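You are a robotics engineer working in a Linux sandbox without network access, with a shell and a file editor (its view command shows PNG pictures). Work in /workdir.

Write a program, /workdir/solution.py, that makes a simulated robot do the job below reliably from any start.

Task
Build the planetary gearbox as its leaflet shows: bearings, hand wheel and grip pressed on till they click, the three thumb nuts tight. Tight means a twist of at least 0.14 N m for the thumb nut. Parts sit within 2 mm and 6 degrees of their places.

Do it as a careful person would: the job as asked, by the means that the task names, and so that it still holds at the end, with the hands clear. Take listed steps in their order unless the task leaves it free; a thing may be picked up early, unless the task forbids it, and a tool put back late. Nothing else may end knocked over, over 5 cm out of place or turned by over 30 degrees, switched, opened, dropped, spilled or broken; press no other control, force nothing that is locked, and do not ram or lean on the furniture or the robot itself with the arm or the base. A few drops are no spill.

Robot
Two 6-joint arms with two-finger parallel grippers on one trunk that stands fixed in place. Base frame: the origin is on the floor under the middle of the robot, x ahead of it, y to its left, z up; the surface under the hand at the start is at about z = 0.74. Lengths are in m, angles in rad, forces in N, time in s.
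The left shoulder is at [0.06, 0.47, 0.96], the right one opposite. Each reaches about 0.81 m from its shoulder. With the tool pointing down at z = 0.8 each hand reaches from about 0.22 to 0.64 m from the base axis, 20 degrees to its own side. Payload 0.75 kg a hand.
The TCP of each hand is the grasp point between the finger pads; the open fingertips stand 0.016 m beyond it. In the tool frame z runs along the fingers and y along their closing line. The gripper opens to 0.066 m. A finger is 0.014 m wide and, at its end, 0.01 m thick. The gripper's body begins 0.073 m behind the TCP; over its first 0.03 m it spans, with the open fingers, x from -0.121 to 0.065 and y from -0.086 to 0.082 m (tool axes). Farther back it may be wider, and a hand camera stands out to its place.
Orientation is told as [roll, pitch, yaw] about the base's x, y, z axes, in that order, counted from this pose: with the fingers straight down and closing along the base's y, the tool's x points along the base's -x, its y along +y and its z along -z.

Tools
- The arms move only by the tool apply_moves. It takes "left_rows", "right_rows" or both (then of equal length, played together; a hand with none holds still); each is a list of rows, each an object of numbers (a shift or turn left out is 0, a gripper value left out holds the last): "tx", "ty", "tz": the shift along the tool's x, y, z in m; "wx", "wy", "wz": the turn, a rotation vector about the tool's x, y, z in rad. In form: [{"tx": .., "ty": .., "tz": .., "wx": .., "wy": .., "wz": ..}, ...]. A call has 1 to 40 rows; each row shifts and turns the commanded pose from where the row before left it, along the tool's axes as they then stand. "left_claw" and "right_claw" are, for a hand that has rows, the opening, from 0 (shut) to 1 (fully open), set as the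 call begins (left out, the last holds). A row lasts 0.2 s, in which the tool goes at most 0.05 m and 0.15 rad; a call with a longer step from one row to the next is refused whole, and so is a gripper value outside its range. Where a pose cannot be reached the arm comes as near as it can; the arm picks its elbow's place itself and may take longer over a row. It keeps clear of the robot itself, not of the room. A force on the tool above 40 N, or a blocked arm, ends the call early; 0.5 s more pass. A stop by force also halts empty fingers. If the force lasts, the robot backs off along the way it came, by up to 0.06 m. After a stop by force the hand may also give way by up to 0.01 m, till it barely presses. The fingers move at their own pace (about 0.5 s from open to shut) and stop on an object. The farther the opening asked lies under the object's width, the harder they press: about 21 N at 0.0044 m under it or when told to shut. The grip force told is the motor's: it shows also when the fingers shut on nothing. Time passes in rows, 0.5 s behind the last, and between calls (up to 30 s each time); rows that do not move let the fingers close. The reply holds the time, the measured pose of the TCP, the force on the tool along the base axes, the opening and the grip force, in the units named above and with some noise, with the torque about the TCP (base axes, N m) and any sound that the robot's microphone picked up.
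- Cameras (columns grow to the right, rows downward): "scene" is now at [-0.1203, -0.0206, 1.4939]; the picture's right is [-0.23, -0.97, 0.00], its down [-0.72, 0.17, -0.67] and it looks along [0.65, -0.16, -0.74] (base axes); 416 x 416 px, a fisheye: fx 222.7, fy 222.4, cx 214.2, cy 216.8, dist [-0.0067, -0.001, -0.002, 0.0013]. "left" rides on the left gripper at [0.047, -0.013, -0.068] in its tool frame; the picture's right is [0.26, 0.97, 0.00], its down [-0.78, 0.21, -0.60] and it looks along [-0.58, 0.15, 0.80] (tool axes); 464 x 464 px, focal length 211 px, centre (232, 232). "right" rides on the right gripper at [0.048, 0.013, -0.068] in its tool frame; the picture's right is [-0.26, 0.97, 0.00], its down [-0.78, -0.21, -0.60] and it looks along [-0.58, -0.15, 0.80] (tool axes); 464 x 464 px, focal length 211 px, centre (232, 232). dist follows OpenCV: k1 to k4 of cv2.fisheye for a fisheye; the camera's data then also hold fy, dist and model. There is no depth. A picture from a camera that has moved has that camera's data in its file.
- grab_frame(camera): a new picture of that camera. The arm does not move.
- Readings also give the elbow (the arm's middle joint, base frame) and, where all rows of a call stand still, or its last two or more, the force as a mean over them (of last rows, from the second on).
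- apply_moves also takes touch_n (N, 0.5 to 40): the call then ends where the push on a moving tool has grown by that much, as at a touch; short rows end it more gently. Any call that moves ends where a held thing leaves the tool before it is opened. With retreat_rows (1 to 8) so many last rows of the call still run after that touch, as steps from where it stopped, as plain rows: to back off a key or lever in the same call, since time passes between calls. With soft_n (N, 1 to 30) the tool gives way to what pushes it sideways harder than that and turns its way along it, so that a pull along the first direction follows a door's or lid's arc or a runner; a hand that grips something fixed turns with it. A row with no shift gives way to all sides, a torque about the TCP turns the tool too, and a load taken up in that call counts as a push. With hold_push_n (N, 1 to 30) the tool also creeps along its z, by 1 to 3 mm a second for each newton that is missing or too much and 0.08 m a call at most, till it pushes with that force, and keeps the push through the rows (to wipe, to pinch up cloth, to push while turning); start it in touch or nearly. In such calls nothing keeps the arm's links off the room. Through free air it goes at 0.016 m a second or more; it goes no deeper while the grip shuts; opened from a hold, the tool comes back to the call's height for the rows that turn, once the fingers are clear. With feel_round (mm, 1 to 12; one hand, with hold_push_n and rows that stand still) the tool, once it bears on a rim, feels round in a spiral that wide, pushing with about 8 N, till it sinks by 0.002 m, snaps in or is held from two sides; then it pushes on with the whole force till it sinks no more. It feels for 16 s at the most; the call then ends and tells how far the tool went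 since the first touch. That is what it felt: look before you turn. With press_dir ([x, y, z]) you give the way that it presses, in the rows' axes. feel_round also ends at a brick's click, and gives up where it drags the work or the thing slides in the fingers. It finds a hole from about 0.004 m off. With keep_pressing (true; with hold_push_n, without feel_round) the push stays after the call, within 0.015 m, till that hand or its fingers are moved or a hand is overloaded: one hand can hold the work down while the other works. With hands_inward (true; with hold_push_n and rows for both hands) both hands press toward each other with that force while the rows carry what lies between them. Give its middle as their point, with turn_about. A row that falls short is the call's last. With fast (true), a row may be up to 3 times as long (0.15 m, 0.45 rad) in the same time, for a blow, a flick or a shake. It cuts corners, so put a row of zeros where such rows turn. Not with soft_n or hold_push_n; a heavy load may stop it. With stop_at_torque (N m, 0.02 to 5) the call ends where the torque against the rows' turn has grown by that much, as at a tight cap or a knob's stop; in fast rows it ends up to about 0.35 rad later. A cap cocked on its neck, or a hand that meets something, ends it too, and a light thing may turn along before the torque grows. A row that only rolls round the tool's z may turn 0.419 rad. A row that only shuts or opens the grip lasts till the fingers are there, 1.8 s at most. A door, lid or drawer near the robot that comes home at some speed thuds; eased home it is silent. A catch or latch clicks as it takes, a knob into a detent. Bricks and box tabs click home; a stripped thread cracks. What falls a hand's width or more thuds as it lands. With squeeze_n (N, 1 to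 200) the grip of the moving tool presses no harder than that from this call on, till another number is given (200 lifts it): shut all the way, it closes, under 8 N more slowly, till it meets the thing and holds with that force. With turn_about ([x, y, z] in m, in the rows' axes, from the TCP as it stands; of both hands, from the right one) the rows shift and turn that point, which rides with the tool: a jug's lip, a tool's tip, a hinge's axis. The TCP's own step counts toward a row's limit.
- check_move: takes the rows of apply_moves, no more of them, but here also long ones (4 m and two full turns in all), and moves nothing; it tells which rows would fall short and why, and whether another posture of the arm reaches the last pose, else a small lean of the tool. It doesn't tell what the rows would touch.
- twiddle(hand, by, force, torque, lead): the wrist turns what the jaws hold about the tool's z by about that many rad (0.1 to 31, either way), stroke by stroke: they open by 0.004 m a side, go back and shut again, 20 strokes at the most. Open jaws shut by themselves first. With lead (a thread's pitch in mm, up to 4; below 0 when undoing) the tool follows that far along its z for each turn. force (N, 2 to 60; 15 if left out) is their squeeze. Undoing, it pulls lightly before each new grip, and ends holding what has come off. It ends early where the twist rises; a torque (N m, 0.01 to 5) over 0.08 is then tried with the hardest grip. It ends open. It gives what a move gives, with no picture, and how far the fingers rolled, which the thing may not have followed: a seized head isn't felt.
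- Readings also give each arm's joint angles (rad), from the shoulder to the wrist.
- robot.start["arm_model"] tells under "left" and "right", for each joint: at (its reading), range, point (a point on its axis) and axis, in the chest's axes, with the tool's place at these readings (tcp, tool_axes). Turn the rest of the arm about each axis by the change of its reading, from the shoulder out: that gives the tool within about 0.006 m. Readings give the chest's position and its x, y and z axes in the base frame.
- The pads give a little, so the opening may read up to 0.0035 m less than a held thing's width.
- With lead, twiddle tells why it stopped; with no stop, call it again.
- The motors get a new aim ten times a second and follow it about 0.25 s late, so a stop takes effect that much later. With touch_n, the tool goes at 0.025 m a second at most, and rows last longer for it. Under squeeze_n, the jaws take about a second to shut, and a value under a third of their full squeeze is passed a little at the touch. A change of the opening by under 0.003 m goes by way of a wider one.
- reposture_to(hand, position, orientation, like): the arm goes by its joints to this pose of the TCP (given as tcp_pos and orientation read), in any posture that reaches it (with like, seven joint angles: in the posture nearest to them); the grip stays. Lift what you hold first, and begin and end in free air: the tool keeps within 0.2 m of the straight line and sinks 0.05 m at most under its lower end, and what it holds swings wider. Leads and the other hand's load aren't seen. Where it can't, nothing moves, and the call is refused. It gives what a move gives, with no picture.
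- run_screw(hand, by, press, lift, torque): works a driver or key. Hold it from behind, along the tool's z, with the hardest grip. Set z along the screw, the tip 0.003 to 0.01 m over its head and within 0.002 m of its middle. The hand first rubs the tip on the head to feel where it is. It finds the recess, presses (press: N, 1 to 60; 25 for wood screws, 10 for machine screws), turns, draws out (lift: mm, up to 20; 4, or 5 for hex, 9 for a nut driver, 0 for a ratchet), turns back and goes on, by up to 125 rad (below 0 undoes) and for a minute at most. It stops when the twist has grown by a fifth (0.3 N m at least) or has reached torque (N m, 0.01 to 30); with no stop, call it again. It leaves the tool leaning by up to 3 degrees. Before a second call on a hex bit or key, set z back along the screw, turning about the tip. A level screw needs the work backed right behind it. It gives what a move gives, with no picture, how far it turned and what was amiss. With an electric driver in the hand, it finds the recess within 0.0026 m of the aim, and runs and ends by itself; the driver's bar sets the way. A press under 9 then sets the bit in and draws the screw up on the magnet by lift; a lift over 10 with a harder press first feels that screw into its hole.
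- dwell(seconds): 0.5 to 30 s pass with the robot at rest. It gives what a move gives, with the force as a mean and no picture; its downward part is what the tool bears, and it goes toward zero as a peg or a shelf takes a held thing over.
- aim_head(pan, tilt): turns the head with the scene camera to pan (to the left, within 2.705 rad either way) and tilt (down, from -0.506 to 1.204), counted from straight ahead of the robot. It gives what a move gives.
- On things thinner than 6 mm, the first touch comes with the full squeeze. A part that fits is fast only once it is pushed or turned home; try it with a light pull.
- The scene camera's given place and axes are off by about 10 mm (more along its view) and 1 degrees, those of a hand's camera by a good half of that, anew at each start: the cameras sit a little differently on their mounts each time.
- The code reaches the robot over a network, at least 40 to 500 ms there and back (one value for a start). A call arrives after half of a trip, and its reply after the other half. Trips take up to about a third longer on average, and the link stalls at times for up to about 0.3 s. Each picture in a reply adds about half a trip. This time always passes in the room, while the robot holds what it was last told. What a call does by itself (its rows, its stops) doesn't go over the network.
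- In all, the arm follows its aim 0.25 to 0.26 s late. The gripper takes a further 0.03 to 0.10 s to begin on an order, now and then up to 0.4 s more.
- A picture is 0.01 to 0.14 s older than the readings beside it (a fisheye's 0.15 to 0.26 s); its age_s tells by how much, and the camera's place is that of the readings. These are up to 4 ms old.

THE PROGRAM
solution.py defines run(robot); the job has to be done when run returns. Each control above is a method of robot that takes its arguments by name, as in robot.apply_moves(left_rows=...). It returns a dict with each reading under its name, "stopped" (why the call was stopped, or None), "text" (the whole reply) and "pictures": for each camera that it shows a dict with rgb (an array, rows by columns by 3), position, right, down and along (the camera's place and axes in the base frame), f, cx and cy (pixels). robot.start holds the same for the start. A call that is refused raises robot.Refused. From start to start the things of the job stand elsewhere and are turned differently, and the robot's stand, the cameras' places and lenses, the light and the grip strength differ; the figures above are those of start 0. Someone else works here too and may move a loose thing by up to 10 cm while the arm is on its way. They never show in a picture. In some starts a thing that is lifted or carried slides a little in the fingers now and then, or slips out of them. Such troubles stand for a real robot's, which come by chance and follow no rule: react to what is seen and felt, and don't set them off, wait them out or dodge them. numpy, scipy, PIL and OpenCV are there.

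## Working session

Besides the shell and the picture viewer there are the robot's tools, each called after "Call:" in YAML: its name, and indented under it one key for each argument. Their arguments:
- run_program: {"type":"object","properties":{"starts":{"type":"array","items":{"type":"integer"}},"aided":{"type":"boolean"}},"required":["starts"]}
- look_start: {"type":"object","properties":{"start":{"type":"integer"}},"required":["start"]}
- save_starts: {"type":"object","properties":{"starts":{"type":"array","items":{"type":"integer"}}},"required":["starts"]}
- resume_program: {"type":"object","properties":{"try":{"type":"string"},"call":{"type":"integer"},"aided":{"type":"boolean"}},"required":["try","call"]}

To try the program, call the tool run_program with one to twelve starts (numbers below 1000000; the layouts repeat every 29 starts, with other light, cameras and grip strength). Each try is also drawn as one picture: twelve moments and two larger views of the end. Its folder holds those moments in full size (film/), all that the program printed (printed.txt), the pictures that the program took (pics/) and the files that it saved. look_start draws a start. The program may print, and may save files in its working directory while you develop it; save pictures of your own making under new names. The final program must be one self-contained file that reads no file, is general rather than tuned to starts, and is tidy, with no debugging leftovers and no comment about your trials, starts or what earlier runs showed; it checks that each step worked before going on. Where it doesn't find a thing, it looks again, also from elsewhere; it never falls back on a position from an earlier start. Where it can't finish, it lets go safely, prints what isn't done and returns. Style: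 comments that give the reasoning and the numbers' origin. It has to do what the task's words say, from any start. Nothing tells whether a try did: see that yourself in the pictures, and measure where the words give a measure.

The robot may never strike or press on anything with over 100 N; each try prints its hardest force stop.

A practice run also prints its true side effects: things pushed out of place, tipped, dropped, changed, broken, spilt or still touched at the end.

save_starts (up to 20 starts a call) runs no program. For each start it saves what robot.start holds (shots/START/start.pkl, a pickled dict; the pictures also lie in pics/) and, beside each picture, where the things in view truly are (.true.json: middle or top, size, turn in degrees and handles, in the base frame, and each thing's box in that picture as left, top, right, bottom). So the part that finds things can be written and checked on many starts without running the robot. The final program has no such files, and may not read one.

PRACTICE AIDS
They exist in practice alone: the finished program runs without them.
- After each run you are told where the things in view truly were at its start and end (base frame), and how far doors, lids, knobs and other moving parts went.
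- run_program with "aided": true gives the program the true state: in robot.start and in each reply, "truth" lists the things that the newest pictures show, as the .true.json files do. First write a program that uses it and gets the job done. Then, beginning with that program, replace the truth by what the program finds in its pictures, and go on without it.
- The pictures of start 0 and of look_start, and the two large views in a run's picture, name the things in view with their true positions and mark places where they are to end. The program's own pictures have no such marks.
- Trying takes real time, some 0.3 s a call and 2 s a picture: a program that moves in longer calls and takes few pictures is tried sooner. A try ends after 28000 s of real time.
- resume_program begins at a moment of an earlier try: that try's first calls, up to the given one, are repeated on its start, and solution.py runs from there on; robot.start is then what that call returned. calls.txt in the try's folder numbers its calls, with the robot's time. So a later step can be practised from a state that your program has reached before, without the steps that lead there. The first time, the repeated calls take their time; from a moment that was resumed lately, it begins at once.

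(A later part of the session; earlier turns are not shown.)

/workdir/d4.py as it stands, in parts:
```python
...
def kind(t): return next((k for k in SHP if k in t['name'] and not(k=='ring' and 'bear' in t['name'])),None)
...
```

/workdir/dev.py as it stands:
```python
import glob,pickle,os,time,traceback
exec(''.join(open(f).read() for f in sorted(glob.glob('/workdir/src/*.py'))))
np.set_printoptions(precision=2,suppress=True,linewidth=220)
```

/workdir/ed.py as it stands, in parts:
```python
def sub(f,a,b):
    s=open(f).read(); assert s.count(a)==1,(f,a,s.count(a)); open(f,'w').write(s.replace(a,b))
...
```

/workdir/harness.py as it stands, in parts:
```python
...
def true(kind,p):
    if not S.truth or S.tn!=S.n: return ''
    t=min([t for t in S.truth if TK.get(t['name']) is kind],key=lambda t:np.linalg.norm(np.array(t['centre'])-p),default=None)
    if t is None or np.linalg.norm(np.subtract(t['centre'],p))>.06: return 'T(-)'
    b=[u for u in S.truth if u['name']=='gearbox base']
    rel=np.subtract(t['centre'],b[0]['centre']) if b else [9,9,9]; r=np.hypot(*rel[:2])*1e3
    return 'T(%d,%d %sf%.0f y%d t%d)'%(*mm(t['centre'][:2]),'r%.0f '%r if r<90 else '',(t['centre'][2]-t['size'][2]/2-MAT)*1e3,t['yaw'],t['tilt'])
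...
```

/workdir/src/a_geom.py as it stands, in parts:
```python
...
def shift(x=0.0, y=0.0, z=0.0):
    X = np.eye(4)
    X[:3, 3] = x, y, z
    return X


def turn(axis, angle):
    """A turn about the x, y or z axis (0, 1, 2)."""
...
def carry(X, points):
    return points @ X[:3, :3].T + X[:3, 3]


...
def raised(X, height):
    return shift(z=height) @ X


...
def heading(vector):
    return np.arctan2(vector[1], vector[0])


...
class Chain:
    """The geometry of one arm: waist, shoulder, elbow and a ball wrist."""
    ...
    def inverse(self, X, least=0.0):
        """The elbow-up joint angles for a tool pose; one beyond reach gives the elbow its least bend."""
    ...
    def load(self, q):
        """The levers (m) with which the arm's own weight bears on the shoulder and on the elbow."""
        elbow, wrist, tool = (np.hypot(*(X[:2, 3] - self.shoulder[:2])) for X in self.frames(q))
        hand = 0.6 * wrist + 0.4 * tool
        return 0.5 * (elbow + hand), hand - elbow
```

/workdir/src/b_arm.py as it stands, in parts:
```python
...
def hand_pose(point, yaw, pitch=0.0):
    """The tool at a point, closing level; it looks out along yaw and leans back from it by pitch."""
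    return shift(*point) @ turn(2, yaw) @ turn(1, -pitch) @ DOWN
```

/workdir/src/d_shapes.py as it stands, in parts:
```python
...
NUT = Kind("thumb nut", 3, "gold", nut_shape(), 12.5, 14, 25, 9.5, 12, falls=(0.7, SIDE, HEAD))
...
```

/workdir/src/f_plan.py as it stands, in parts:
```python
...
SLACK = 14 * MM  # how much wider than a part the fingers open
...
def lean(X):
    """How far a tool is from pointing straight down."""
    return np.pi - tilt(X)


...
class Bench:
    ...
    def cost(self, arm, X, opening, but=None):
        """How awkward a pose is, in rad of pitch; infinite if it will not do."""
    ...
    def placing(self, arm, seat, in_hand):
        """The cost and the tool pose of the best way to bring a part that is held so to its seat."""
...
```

```bash
cd /workdir && cat src/d_shapes.py src/f_plan.py
```

```text
# ---------------------------------------------------------------- the parts
# Sizes in mm, measured in close pictures. A part's origin is the middle of its foot, and z is its axis.

TABLE, MAT = 0.740, 0.748
POSTS = polar(37.5, np.arange(3) * 2 * np.pi / 3)
CRANK = np.array([18.0, 0.0])  # the pin on the hand wheel
SQUARE = np.array([[1, 1], [-1, 1], [-1, -1], [1, -1], [1, 1]])
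RED = np.array([0.7, -0.7, 0])


def base_shape():
    shape = Shape()
    shape.circle(75, 12, 120)
    shape.circle(75, 2, 60)
    shape.solid(75, 0, 12)
    for post in POSTS:
        shape.limb(3.95, 15, 59, 14, post)
        shape.circle(3, 61, 16, post)
        shape.solid(3.9, 12, 60, at=post)
    shape.circle(3.3, 19.6, 12)
    return shape


def sun_shape():
    shape = Shape()
    shape.circle(15.5, 14, 36)
    shape.solid(21, 0, 13)
    shape.limb(3.95, 16, 59, 14)
    shape.solid(3.9, 13, 61.5)
    shape.solid(2.8, 61.5, 68)
    return shape


def planet_shape():
    shape = Shape()
    shape.circle(15.5, 14, 36)
    shape.circle(11.3, 13.2, 36)
    shape.circle(11.2, 8, 24)
    shape.circle(5.1, 8, 24)
    shape.circle(15.5, 0, 36)
    shape.circle(5.1, 0, 24)
    shape.solid(21, 0, 13.2, 11.3)
    shape.solid(15, 0, 8, 5.1)
    return shape


def bearing_shape():
    """Steel mirrors its surroundings; only the red seal has edges that keep their place."""
    shape = Shape()
    shape.circle(8.95, 7, 36, colour=-RED)
    shape.circle(5.9, 7, 24, colour=RED)
    shape.circle(8.95, 0, 36, colour=-RED)
    shape.circle(5.9, 0, 24, colour=RED)
    shape.solid(11, 0, 7, 4.2)
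    return shape


def ring_shape():
    shape = Shape()
    shape.circle(68.2, 14, 180)
    shape.circle(68.2, 0, 120)
    shape.solid(68.2, 0, 14, 54)
    return shape


def spacer_shape():
    """The black spacer is darker than whatever lies beside it, and its bore is darker still."""
    shape = Shape()
    shape.limb(7, 0.5, 15.5, 12, colour=BRIGHT)
    for z in (0, 16):
        shape.circle(7, z, 32)
        shape.circle(4.5, z, 22, colour=BRIGHT)
    shape.solid(7, 0, 16, 4.5)
    return shape


def carrier_shape():
    shape = Shape()
    shape.tube(15.5, 11.3, 10, 36)
    shape.circle(5, 4, 14)
    shape.solid(15.5, 0, 4, 5)
    for post in POSTS:
        shape.tube(10.5, 4.4, 10, 28, post)
        along = post / 37.5
        for across in (7.5 * along[::-1] * [-1, 1], 7.5 * along[::-1] * [1, -1]):
            for z in (0, 10):
                shape.outline([[*along * 15 + across, z], [*along * 29 + across, z]], 6)
        for out in (19, 22, 25, 28):
            shape.solid(7.2, 0, 10, at=along * out)
    return shape


def nut_shape():
    """A knurled disc on a boss."""
    shape = Shape()
    shape.tube(8, 0, 4.5, 24)
    shape.tube(12.2, 4, 14, 40, low=4.5)
    shape.circle(4, 0, 12, colour=BRIGHT)
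    return shape


def wheel_shape():
    shape = Shape()
    shape.circle(27.1, 10, 64, colour=-RED)
    shape.circle(27.1, 0, 64, colour=-RED)
    shape.solid(27.1, 0, 10)
    shape.outline(np.c_[2.9 * SQUARE, np.full(5, 10)], 4, RED)
    shape.limb(3.9, 14, 21, 6, CRANK, RED)
    shape.circle(3.5, 21.7, 16, CRANK, RED)
    shape.solid(3.5, 10, 21.5, at=CRANK)
    return shape


def grip_shape():
    """A cylinder with a rounded top and a hole in its foot."""
    shape = Shape()
    shape.tube(8, 0, 22.5, 32)
    shape.circle(6.2, 25, 24)
    shape.solid(6.2, 22, 25)
    shape.circle(4.2, 0, 20, colour=BRIGHT)
    return shape


class Kind:
    """A sort of part: its outer radius and height, how wide it is where it is held, and how high up that is.

    period: the turn after which it fits again, 0 if any will do. falls: the tilts at which it lies when it has
    fallen over. perch: how high it waits on a peg. straddle: the opening with which the fingertips press on it."""

    def __init__(self, name, count, colour, shape, radius, height, width, level, straddle, period=0.0, falls=(),
                 perch=0):
        self.name, self.count, self.colour, self.shape = name, count, colour, shape
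        self.radius, self.height, self.width, self.level = radius * MM, height * MM, width * MM, level * MM
        self.straddle, self.period, self.falls, self.perch = straddle * MM, period, falls, perch * MM


SIDE, HEAD = np.pi / 2, np.pi
SUN = Kind("sun gear", 1, "white", sun_shape(), 21, 68, 8, 52, 0, falls=(1.85,))
PLANET = Kind("planet gear", 3, "gold", planet_shape(), 21, 14, 42, 8, 24, falls=(SIDE, HEAD))
BEARING = Kind("ball bearing", 4, "seal", bearing_shape(), 11, 7, 22, 5, 11.5, falls=(SIDE,), perch=6)
RING = Kind("ring gear", 1, "teal", ring_shape(), 68, 14, 14, 10, 0)
SPACER = Kind("spacer", 4, "black", spacer_shape(), 7, 16, 14, 9, 10, falls=(SIDE,))
CARRIER = Kind("carrier", 1, "blue", carrier_shape(), 48, 10, 15, 7, 23, 2 * np.pi / 3, (HEAD,))
NUT = Kind("thumb nut", 3, "gold", nut_shape(), 12.5, 14, 25, 9.5, 12, falls=(0.7, SIDE, HEAD))
WHEEL = Kind("hand wheel", 1, "red", wheel_shape(), 27, 10, 54, 7, 12)
GRIP = Kind("grip", 1, "white", grip_shape(), 8, 25, 16, 14, 0, falls=(SIDE, HEAD))
KINDS = SUN, PLANET, BEARING, RING, SPACER, CARRIER, NUT, WHEEL, GRIP
BASE = base_shape()


class Part:
    """A part at a pose; the score (1 at most) tells how well it showed in a picture taken from that distance."""

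    def __init__(self, kind, pose, score=1.0, distance=0.0):
        self.kind, self.pose, self.score, self.distance = kind, pose, score, distance

    @property
    def middle(self):
        return carry(self.pose, UP * min(self.kind.height, 0.025) / 2)

    def overlaps(self, other):
        near = other.kind.shape.distance(carry(inv(other.pose), self.middle)) < 0.6 * min(self.kind.radius, 0.02)
        return near or np.linalg.norm((self.middle - other.middle)[:2]) < 0.012


class Seat(Part):
    """A part's place on the base, and the way there.

    Built from heights of the part's foot over the mat (mm): where it ends, where it meets a pin, where it meets
    teeth or a square that it has to be turned to (by up to twist), and where the fingers let it go."""

    def __init__(self, kind, at, foot, pins, teeth, twist, release, click):
        super().__init__(kind, shift(*np.r_[at, foot] * MM))
        self.gates = [((height - foot) * MM, height in pins) for height in pins + teeth]
        self.entry, self.release = self.gates[0][0], (release - foot) * MM
        self.twist, self.click = twist, click
        self.steepest = 0.18 if kind is NUT else 0.5  # the hand's lean; a nut is turned about the hand's own axis


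def leaflet():
    """The seats in the leaflet's order. Each part rests on the one before; the posts end at 61 mm, the sun's shaft
    at 80. A twist is a little over half the pitch of 15 teeth, of 45 teeth, or of a square's corners. A bearing's
    pocket has no room for the fingers."""
    middle, posts = [(0, 0)], list(POSTS)
    return [Seat(kind, at, *way) for kind, places, *way in (
        (SUN, middle, 12, [19.6], [], 0, 12, False),
        (PLANET, posts, 12, [61], [26, 20], 0.25, 13, False),
        (BEARING, posts, 20, [61], [], 0, 27, True),
        (RING, middle, 12, [], [26, 20], 0.1, 14, False),
        (SPACER, posts, 27, [61], [], 0, 30, False),
        (CARRIER, middle, 43, [80, 61], [], 0, 46, False),
        (BEARING, middle, 47, [80], [], 0, 54, True),
        (NUT, posts, 53, [61], [], 0, 53, False),
        (SPACER, middle, 54, [80], [], 0, 58, False),
        (WHEEL, middle, 70, [], [80], 0.85, 74, True),
        (GRIP, middle, 80, [92], [], 0, 86, True)) for at in places]


# ---------------------------------------------------------------- what lies where, and how the hands get at it

PAD = np.array([3.0, 0, 10]) * MM  # the middle of the patch with which the fingertips hold a thing
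AXIS_PAD = np.array([0.0, 0, 10]) * MM  # a nut is held on the wrist's axis instead
SLACK = 14 * MM  # how much wider than a part the fingers open
MAT_SIZE = np.array([0.32, 0.70])
YAWS = np.arange(36) * np.pi / 18
PITCHES = np.arange(-11, 18) * 0.05  # farther either way, the gripper's body would come down on the table
BODY = np.array([(x, y, -73) for x in np.linspace(-121, 65, 13) for y in np.linspace(-86, 82, 12)]) * MM
FINGER = np.array([(x, y, 16 - back) for back in (0, 5, 11, 18, 26, 36, 48, 62)  # as seen, and at least 14 by 10
                   for x in np.linspace(min(-7, -0.7 - 0.361 * back), 9.3 + 0.167 * back, 4)
                   for y in np.linspace(0, max(10, 0.52 * back), 3)]) * MM


def finger_points(opening, tips=False):
    points = (FINGER[:12] if tips else FINGER) + [0, opening / 2, 0]
    return np.vstack([points, points * [1, -1, 1]])


def lowest(kind, X):
    """The height of a part's lowest point."""
    x, y, low, high, radius, _ = np.array(kind.shape.solids).T
    return min((carry(X, np.c_[x, y, z])[:, 2] - radius * np.sin(tilt(X))).min() for z in (low, high))


def upright(X):
    return tilt(X) < 0.09


def lying(X):
    return 1 < tilt(X) < 2.4


def level(X, height):
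    return shift(*X[:2, 3], height) @ turn(2, heading(X[:, 0]))


def lean(X):
    """How far a tool is from pointing straight down."""
    return np.pi - tilt(X)


def needed_pitch(arm, point):
    """The least pitch with which an arm can work at a point."""
    yaw = heading(point - arm.shoulder)
    return next((pitch for pitch in PITCHES[11:] if arm.works(hand_pose(point, yaw, pitch))), np.inf)


def span(kind, in_hand):
    """How wide a part is between the fingers."""
    slant = min(1.0, abs(in_hand[1, 2]))
    return kind.width * np.sqrt(1 - slant ** 2) + min(kind.height, 0.025) * slant


def cells(points):
    return tuple(np.clip(np.round((points[..., :2] - GROUND[0, 0]) / CELL), 0, np.array(GROUND.shape[:2]) - 1)
                 .astype(int).T)


class Bench:
    """The mat, the gearbox as far as it is built, and the loose parts."""

    def __init__(self):
        self.mat = self.region = self.base = None
        self.gearbox, self.fitted, self.loose = base_shape(), [], []
        self.mirages = []  # what looked like a part from afar, and did not from nearby
        self.clutter = np.ones(GROUND.shape[:2], bool)  # where the ground is not known to be bare: pegs, above all
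        self.spurned = []  # tool poses that have failed

    def lay_out(self, mat):
        """Parts may lie on the mat or beside it: between the table's edges, the wall and the leaflet."""
        x, y, _ = carry(inv(mat), np.dstack([GROUND, np.zeros(GROUND.shape[:2])])).transpose(2, 0, 1)
        self.mat, self.region = mat, (x > -0.2) & (x < 0.245) & (y > -0.58) & (y < 0.5)

    def add(self, seat):
        """Bearings and the carrier have no play on the base, so their edges help to follow it."""
        self.fitted.append(seat)
        self.gearbox.join(seat.kind.shape, seat.pose, edges=seat.kind in (BEARING, CARRIER))

    def place(self, seat):
        return self.base @ seat.pose

    def inside(self, points):
        """How far within the mat's outline points are."""
        return (MAT_SIZE / 2 - np.abs(carry(inv(self.mat), points)[..., :2])).min(-1)

    def floor(self, points, margin=0.0):
        return np.where(self.inside(points) > -margin, MAT, TABLE)

    def settle(self, kind, X):
        """The pose lowered onto the ground: a level part on what is under its middle, another under its low side."""
        point = X[:3, 3] + kind.radius * X[2, 2] * np.r_[X[:2, 2], 0] / max(np.sin(tilt(X)), 0.1)
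        return raised(X, self.floor(point) + kind.perch * upright(X) - lowest(kind, X))

    def grounded(self, kind, X, picture):
        """A fitted pose, with its distance from the camera put right: a blurred outline that is a third of a pixel
        off makes a small part seem 2 mm farther, while the arm knows the ground's height to about 1.5 mm."""
        middle = carry(X, UP * min(kind.height, 0.016) / 2)
        height = middle[2] + (self.settle(kind, X) - X)[2, 3]
        astride = self.outward(kind, middle) is not None and not upright(X)
        return slid(X, picture.camera[:3, 3], middle, UP, height, 0.6 * (kind.radius < 0.015) * (not astride))

    def discard(self, part):
        self.loose.remove(part)
        self.mirages.append(part)

    def outward(self, kind, point):
        """The way off the mat, if a part there may be astride its edge."""
        local = carry(inv(self.mat), np.r_[point[:2], 0])[:2]
        over = np.abs(local) - MAT_SIZE / 2
        if -8 * MM < over.max() < kind.radius + 6 * MM:
            return heading(self.mat[:2, over.argmax()] * np.sign(local[over.argmax()]))
        return None

    def attitudes(self, kind, point, coarse=False):
        """The poses in which a part may rest about a point: level, leaning off the mat's edge, or fallen over."""
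        leans, outward = [(0.0, 0.0)], self.outward(kind, point)
        if outward is not None:  # the mat is 8 mm thick, and the part rests on it with at least its radius
            steepest = 0.9 if kind is NUT else min(0.9, 0.009 / kind.radius)
            leans += [(steepest * share, outward) for share in ((0.8,) if coarse else (0.3, 0.5, 0.7, 0.85, 1))]
        for fall in kind.falls:
            leans += [(fall, yaw) for yaw in (YAWS[:1] if fall == HEAD else YAWS[::4 if coarse else 1])]
        spins = {CARRIER: YAWS[:24] / 2, WHEEL: YAWS[:1 if coarse else 36]}.get(kind, [0])
        centre = UP * min(kind.height, 0.016) / 2
        return [self.settle(kind, shift(*point[:2]) @ turn(2, yaw) @ turn(1, slope) @ turn(2, spin) @ shift(*-centre))
                for slope, yaw in leans for spin in spins]

    def things(self, point, reach, but=None):
        """The shapes and poses of what surely stands within reach of a point."""
        sure = [part for part in self.loose if part is not but and part.score > 0.7]
        return [(shape, X) for shape, X, size in [(self.gearbox, self.base, 0.075)]
                + [(part.kind.shape, part.pose, max(part.kind.radius, part.kind.height)) for part in sure]
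                if np.hypot(*(X[:2, 3] - point[:2])) < reach + size]

    def room(self, X, opening, but=None):
        """The hand's clearance. The body is far from the TCP, where errors are larger, and keeps 4 mm more."""
        fingers, body = carry(X, finger_points(opening)), carry(X, BODY)
        room = min(0.02, (body[:, 2] - self.floor(body)).min() - 4 * MM)
        for points, reach, spare in ((fingers, 0.07, 0), (body[body[:, 2] < MAT + 0.12], 0.18, 4 * MM)):
            for shape, Y in self.things(X[:3, 3], reach, but) if len(points) else ():
                room = min(room, shape.distance(carry(inv(Y), points)).min() - spare)
        return room

    def trespass(self, X):
        """How far the gripper's body reaches toward what borders on the table. Counted from the mat's middle, a wall
        stands 0.6 m to the left, and the leaflet leans back from about 0.23 m behind; 0.03 m are kept from both."""
        x, y, z = carry(inv(self.mat) @ X, BODY).T
        return np.maximum(np.where(np.abs(y) < 0.36, x - 0.2 - 0.33 * z, -1), 3 * (y - 0.57)).max()

    def cost(self, arm, X, opening, but=None):
        """How awkward a pose is, in rad of pitch; infinite if it will not do."""
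        if not arm.works(X):
            return np.inf
        room, q = self.room(X, opening, but), arm.inverse(X)
        if room < -1.5 * MM:  # the points on the fingers overstate them by more than that
            return np.inf
        failed = sum(np.linalg.norm(gap(X, Y) / ([0.4] * 3 + [0.02] * 3)) < 1 for Y in self.spurned)
        return (0.5 * lean(X) + 60 * max(0, 6 * MM - room) + 0.05 * abs(q[5]) + 0.1 * abs(q[3])
                + 0.6 * max(0, 1 - q[2]) + 20 * max(0, self.trespass(X)) + 0.5 * failed)

    def grasps(self, arm, part, pitch, cramped):
        """The (cost, tool pose, opening) of each way to take a part at that pitch, the best first. The pads go to
        the handle, or as near as keeps the fingertips off the ground and above the part's foot. Where it is cramped,
        the fingers open less, and may take the part askew or off their middle."""
        found, kind = [], part.kind
        pad = AXIS_PAD if kind is NUT else PAD
        for point, yaw, askew in handles(part):
            for aside in (0, -4 * MM, 4 * MM)[:3 if cramped else 1]:
                X = hand_pose(point, yaw, pitch) @ shift(*-pad) @ shift(x=aside)
                if askew > (0.6 if cramped else 0.2) or not arm.reaches(X):
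                    continue
                opening = min(FULL_OPENING, span(kind, inv(X) @ part.pose) + SLACK / (1 + cramped))
                tips = carry(X, finger_points(opening, tips=True))
                ground = np.maximum(self.floor(tips, 2 * MM * (not cramped)), part.pose[2, 3] * upright(part.pose))
                X = raised(X, max(0.0, (ground + 1.5 * MM - tips[:, 2]).max()))
                depth = point[2] - carry(X, finger_points(0, tips=True))[:, 2].min() - 2 * MM * lying(part.pose)
                if depth > -1 * MM:
                    found.append((self.cost(arm, X, opening, part) + 100 * max(0, 2.5 * MM - depth) + 2 * askew
                                  + 50 * abs(aside) + self.clutter[cells(tips)].mean() * (kind is not SUN), X, opening))
        return sorted((grasp for grasp in found if grasp[0] < np.inf), key=lambda grasp: grasp[0])

    def placing(self, arm, seat, in_hand):
        """The cost and the tool pose of the best way to bring a part that is held so to its seat."""
        kind = seat.kind
        poses = [self.place(seat) @ turn(2, spin) @ inv(in_hand)
                 for spin in (np.arange(0, 6.28, kind.period) if kind.period else YAWS)]
        if lean(poses[0]) > seat.steepest:
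            return np.inf, None
        return min(((self.cost(arm, raised(X, seat.release), kind.width + SLACK), X) for X in poses),
                   key=lambda placing: placing[0])

    def spots(self, kind, arm):
        """Bare places on the mat, each with the pitch that an arm needs there; the handiest first."""
        free = cv2.distanceTransform((~self.clutter).view(np.uint8), cv2.DIST_L2, 3)[::10, ::10].ravel() * CELL
        points = np.c_[GROUND[::10, ::10].reshape(-1, 2), np.full(len(free), MAT)]
        free = np.minimum(free, self.inside(points))
        for shape, X in self.things(self.mat[:3, 3], 1):
            free = np.minimum(free, shape.distance(carry(inv(X), points + UP * 5 * MM)) - 8 * MM)
        free -= kind.radius
        far = np.linalg.norm((points - arm.shoulder)[:, :2], axis=1)
        cost = 10 * np.maximum(0, far - 0.57) + 10 * np.maximum(0, 0.03 - free) + 0.5 * np.abs(far - 0.5)
        return [(cost[k], points[k]) for k in np.argsort(cost) if free[k] > 8 * MM]

    def setting(self, arm, kind, in_hand, spots):
        """The cost and the tool pose of the best way to set a held part down on one of the spots."""
        cost, pitch = righting(kind, in_hand)
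        best, tried = (np.inf, None), 0
        for spot_cost, spot in spots:
            if tried > 8 or cost + spot_cost > best[0]:
                break
            poses = []
            for yaw in YAWS[::3]:
                X = hand_pose(spot, yaw, pitch)
                X = shift(*(spot - carry(X @ in_hand, UP * min(kind.height, 0.016) / 2))[:2]) @ X
                tips = carry(X, finger_points(0, tips=True))[:, 2].min()
                poses.append(raised(X, MAT - min(lowest(kind, X @ in_hand), tips)))
            costs = [self.cost(arm, X, span(kind, in_hand) + SLACK) + cost + spot_cost for X in poses]
            tried += min(costs) < np.inf
            if min(costs) < best[0]:
                best = min(costs), poses[np.argmin(costs)]
        return best


def righting(kind, in_hand):
    """The hand's pitch at which a held part is best set down, and what is still amiss with it then. It rights
    itself from 0.3 rad; one that cannot be brought so far in one go is laid on its side."""
    tilts = np.array([tilt(hand_pose(UP, 0, pitch) @ in_hand) for pitch in PITCHES])
    if kind in (SPACER, BEARING):  # either end will do
        tilts = np.minimum(tilts, np.pi - tilts)
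    costs = np.where(tilts < 0.35, 3 * tilts, 2 + 3 * np.abs(tilts - SIDE)) + 0.5 * np.abs(PITCHES)
    return costs.min(), PITCHES[costs.argmin()]


def handles(part):
    """The points at which the fingers may take a part, each with the hand's yaw and how far that is askew."""
    kind, X = part.kind, part.pose
    if kind is RING:  # by the rim, teeth and all
        frames = [X @ turn(2, yaw) @ shift(y=side * 0.0612) for yaw in YAWS[::2] for side in (-1, 1)]
        return [(carry(frame, UP * kind.level), heading(frame[:, 0]), 0) for frame in frames]
    if kind is CARRIER:  # by an arm, between hub and eye
        frames = [X @ turn(2, k * kind.period) @ shift(x=0.022) for k in range(3)]
        return [(carry(frame, UP * kind.level), heading(frame[:, 0]) + flip + askew, abs(askew))
                for frame in frames for flip in (0, np.pi) for askew in (0, -0.18, 0.18, -0.4, 0.4)]
    slants = np.abs(np.sin(tilt(X)) * np.sin(YAWS))  # across the axis, or else by the ends
    return [(carry(X, UP * kind.level), heading(X[:, 2]) + yaw, min(slant, np.sqrt(1 - slant ** 2)))
            for yaw, slant in zip(YAWS, slants)]


def gripped(part, X):
    """A part's pose in a tool at X once the pads have drawn it into their middle and set it square."""
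    in_hand, kind = inv(X) @ part.pose, part.kind
    handle = min((carry(inv(X), point) for point, *_ in handles(part)), key=lambda point: np.linalg.norm(point - PAD))
    axis = in_hand[:3, 2]
    lines = [axis, handle - carry(in_hand, UP * kind.level)] if kind is CARRIER else [axis]
    square = [line * ([1, 0, 1] if abs(axis[1]) < 0.7 else [0, 1, 0]) for line in lines]
    spin = Rotation.align_vectors(square, lines, [1, 1000][:len(lines)])[0].as_rotvec()
    return righted(kind, nudge(shift(*handle * [1, 0, 1]), np.r_[spin, 0, 0, 0]) @ shift(*-handle) @ in_hand)


def righted(kind, in_hand):
    """A spacer or a bearing is the same either way up: count it from the end that points along the fingers."""
    if kind in (SPACER, BEARING) and in_hand[2, 2] > 0:
        return in_hand @ shift(z=kind.height) @ turn(0, np.pi)
    return in_hand
```

```bash
cd /workdir && cat mock3.py | head -80; cat both.sh
```

```text
"""dry run of the planning and motion logic with the vision stubbed out"""
import sys,json
from dev import *
import dev
src=open('mock2.py').read(); exec(src[src.index('class Mock'):src.index("k=sys.argv[1]")].replace('np.linalg.norm(w)<=.15','np.linalg.norm(w)<=(.15 if len(r)>1 else .419)'))
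TK={'sun gear':SUN,'planet gear':PLANET,'ball bearing':BEARING,'ring gear':RING,'spacer':SPACER,'three-armed carrier':CARRIER,'thumb nut':NUT,'hand wheel':WHEEL,'crank grip':GRIP}
mm=lambda v:(np.asarray(v)*1e3).round(); rng=np.random.default_rng(0); out=[]
def bearings(j):
    T=[]
    for t in pickle.load(open(f'runs/019_start{k_}/log.pkl','rb'))[2]:
        if not any(u['name']==t['name'] and np.linalg.norm(np.subtract(u['centre'],t['centre']))<.005 for u in T): T.append(t)
    b=j.bench; g=lambda n:[t for t in T if t['name']==n][0]; t=g('gearbox base'); b.base=shift(*t['centre'][:2],MAT)@turn(2,np.radians(t['yaw']+90))
    t=g('gearbox kit board'); b.lay_out(shift(*t['centre'][:2],MAT)@turn(2,np.radians(t['yaw']+90))); b.clutter[:]=False; j.arm=j.arms[0]
    for t in T:
        if t['name'] in TK:
            k=TK[t['name']]; o=b.outward(k,np.array(t['centre'])); y=o if o is not None and 3<t['tilt']<60 else rng.uniform(0,6.28)
            X=shift(*t['centre'])@turn(2,y)@turn(1,np.radians(t['tilt']))@shift(z=-t['size'][2]/2); b.loose.append(Part(k,b.settle(k,X)))
    for k in KINDS:
        for _ in range(k.count-sum(p.kind is k for p in b.loose)): b.loose.append(Part(k,shift(*b.spots(k,j.arms[1])[0][1])))
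Job.take_bearings=bearings; dev.note=lambda *a:None; dev.locate=lambda p,part,b:Fit(part.pose,0,1,1); Arm.look=lambda a:None; Arm.drag=lambda a,q:0*q
Job.see_held=Job.see_base=Job.see_loose=Job.probe=lambda *a,**k:None; Bench.grounded=lambda b,k,X,p:X
def sight(j,p,s): j.link.clicks+=getattr(s,'n',0); s.n=1; return Fit(j.bench.place(s),0,1,1)
Job.sight=sight
_plan=Job.plan
def plan(j,p,s):
    c=time.process_time()
    try: a,X,w=_plan(j,p,s)
    except Mishap:
        b=j.bench; print(p.kind.name,carry(inv(b.mat),p.middle),p.pose[:3,2],'near',[(q.kind.name,mm(q.middle-p.middle)) for q in b.loose if np.linalg.norm(q.middle-p.middle)<.07],[[len(b.grasps(a,p,x,True)) for x in PITCHES[1::3]] for a in j.arms]); raise
    c=time.process_time()-c; out.append('%s%s%s%s%s%s'%(p.kind.name[-4:],'/t%d'%np.degrees(tilt(p.pose)) if tilt(p.pose)>.1 else '',a.side[0].upper(),'%.2f'%lean(X) if lean(X)>.01 else '','(%.0fs)'%c if c>2 else '','!%.0f'%(j.bench.trespass(X)*1e3) if j.bench.trespass(X)>.005 else '')); return a,X,w
Job.plan=plan; _sd=Job.set_down
def sd(j,s):
    _sd(j,s); p=j.bench.loose[-1]; t=tilt(p.pose); out[-1]+='>%.2f,%.2f t%d'%(*p.pose[:2,3],np.degrees(t))
    if min(t,np.pi-t)<.4: p.pose=level(p.pose,MAT)
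Job.set_down=sd
if os.environ.get('X'): exec(os.environ['X'])
for k_ in sys.argv[1:]:
    k=k_; m=Mock(k); rng=np.random.default_rng(int(k)+int(os.environ.get('SEED',0))); out.clear(); c=time.process_time()
    try: dev.run(m)
    except Exception: print(traceback.format_exc()[-600:]); break
    print(k,'t%.0f cpu%.0f'%(m.t,time.process_time()-c),' '.join(o for o in out if len(o)>5))
export OMP_NUM_THREADS=1 OPENBLAS_NUM_THREADS=1 OPENCV_FOR_THREADS_NUM=1
python3 $1 1 3 4 5 6 9 > /tmp/o1 2>&1 & python3 $1 10 12 14 15 17 19 >/tmp/o2 2>&1; wait; cat /tmp/o1 /tmp/o2 | tr -d "'" | cut -c1-${2:-300}
```

```bash
cd /workdir && cat > t_post.py <<'EOF'
from dev import *
import glob,json
ch=[Chain('left'),Chain('right')]
for k in range(20):
    T=[]
    for f in glob.glob(f'shots/{k}/pics/*.true.json'):
        d=json.load(open(f)); T+= d if isinstance(d,list) else d.get('things',[])
    b=[t for t in T if t['name']=='gearbox base']
    if not b: print(k,'-'); continue
    t=b[0]; c=t.get('centre') or t.get('middle'); B=shift(*c[:2],MAT)@turn(2,np.radians(t['yaw']+90))
    out=[]
    for p in POSTS:
        P=carry(B,np.r_[p,72.5]*MM)
        d=[np.linalg.norm(P+UP*WRIST_TO_TCP-a.shoulder) for a in ch]; i=int(np.argmin(d))
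        q=ch[i].inverse(hand_pose(P,heading(P-ch[i].shoulder),0))
        out.append('%s %.3f q2 %.2f'%('LR'[i],d[i],q[2]))
    print(k,np.round(c[:2],3),out)
EOF
python3 t_post.py
```

```text
0 [0.34 0.11] ['L 0.430 q2 1.76', 'L 0.454 q2 1.64', 'L 0.493 q2 1.44']
1 [0.35 0.02] ['L 0.513 q2 1.32', 'R 0.552 q2 1.05', 'L 0.524 q2 1.25']
2 [0.4  0.22] ['L 0.461 q2 1.61', 'L 0.397 q2 1.91', 'L 0.435 q2 1.74']
3 [0.39 0.01] ['L 0.593 q2 0.62', 'L 0.533 q2 1.19', 'R 0.542 q2 1.13']
4 [0.43 0.06] ['L 0.588 q2 0.68', 'L 0.526 q2 1.24', 'L 0.575 q2 0.84']
5 [0.34 0.01] ['L 0.523 q2 1.26', 'R 0.536 q2 1.17', 'L 0.529 q2 1.22']
6 [0.34 0.08] ['L 0.495 q2 1.42', 'L 0.445 q2 1.69', 'L 0.506 q2 1.36']
7 [0.39 0.1 ] ['L 0.518 q2 1.29', 'L 0.456 q2 1.63', 'L 0.505 q2 1.37']
8 [ 0.39 -0.  ] ['R 0.600 q2 0.48', 'L 0.545 q2 1.10', 'R 0.540 q2 1.14']
9 [0.39 0.02] ['L 0.585 q2 0.72', 'L 0.526 q2 1.24', 'R 0.556 q2 1.01']
10 [ 0.39 -0.  ] ['R 0.597 q2 0.54', 'L 0.545 q2 1.10', 'R 0.538 q2 1.15']
11 [0.4  0.14] ['L 0.503 q2 1.38', 'L 0.441 q2 1.71', 'L 0.487 q2 1.47']
12 [0.36 0.05] ['L 0.496 q2 1.42', 'L 0.507 q2 1.36', 'L 0.555 q2 1.02']
13 [0.4  0.12] ['L 0.514 q2 1.31', 'L 0.451 q2 1.66', 'L 0.496 q2 1.42']
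14 [0.43 0.15] ['L 0.522 q2 1.26', 'L 0.459 q2 1.62', 'L 0.501 q2 1.39']
15 [0.39 0.2 ] ['L 0.453 q2 1.65', 'L 0.389 q2 1.94', 'L 0.431 q2 1.76']
16 [0.34 0.02] ['L 0.500 q2 1.40', 'R 0.528 q2 1.23', 'L 0.540 q2 1.14']
17 [0.45 0.04] ['L 0.556 q2 1.01', 'L 0.619 q2 0.20', 'L 0.576 q2 0.83']
18 [0.43 0.1 ] ['L 0.554 q2 1.03', 'L 0.491 q2 1.45', 'L 0.537 q2 1.16']
19 [0.43 0.06] ['L 0.588 q2 0.68', 'L 0.526 q2 1.24', 'L 0.575 q2 0.84']
```

```bash
cd /workdir && cat > /tmp/e.py <<'EOF'
from ed import *
sub(D,'self.steepest = 0.18 if kind is NUT else 0.5','self.steepest = 0.32 if kind is NUT else 0.5')
sub(F,'''        return min(((self.cost(arm, raised(X, seat.release), kind.width + SLACK), X) for X in poses),
                   key=lambda placing: placing[0])''','''        return min(((self.cost(arm, raised(X, seat.release), kind.width + SLACK) + 2 * lean(X) * (kind is NUT), X)
                    for X in poses), key=lambda placing: placing[0])''')
sub(F,'0.6 * max(0, 1 - q[2])','0.45 * max(0, 1 - q[2])')
EOF
cat ed.py; PYTHONPATH=. python3 /tmp/e.py; export OMP_NUM_THREADS=1; timeout 300 python3 mock3.py 17 | cut -c1-600
```

```text
def sub(f,a,b):
    s=open(f).read(); assert s.count(a)==1,(f,a,s.count(a)); open(f,'w').write(s.replace(a,b))
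def between(f,a,b,new):
    s=open(f).read(); i=s.index(a); j=s.index(b,i); open(f,'w').write(s[:i]+new+s[j:])
A,B,C,D,E,F,G,H=['/workdir/src/'+x for x in('a_geom.py','b_arm.py','c_vision.py','d_shapes.py','e_calib.py','f_plan.py','g_find.py','h_job.py')]
17 t913 cpu47 gearR0.20 gearR0.30 gearR0.50(3s)>0.37,0.13 t0 ringR0.20(3s) ringR0.30 ringR0.50(4s)>0.37,0.13 t0 acerL0.50 acerR0.20(2s) acerR0.50(2s) rierR0.80>0.40,-0.10 t0 rierL0.40(3s) ringR0.30(4s)  nutL0.20  nutL0.50>0.55,0.34 t0 acer/t90L0.85(12s)>0.53,0.30 t9 gripL0.40
```

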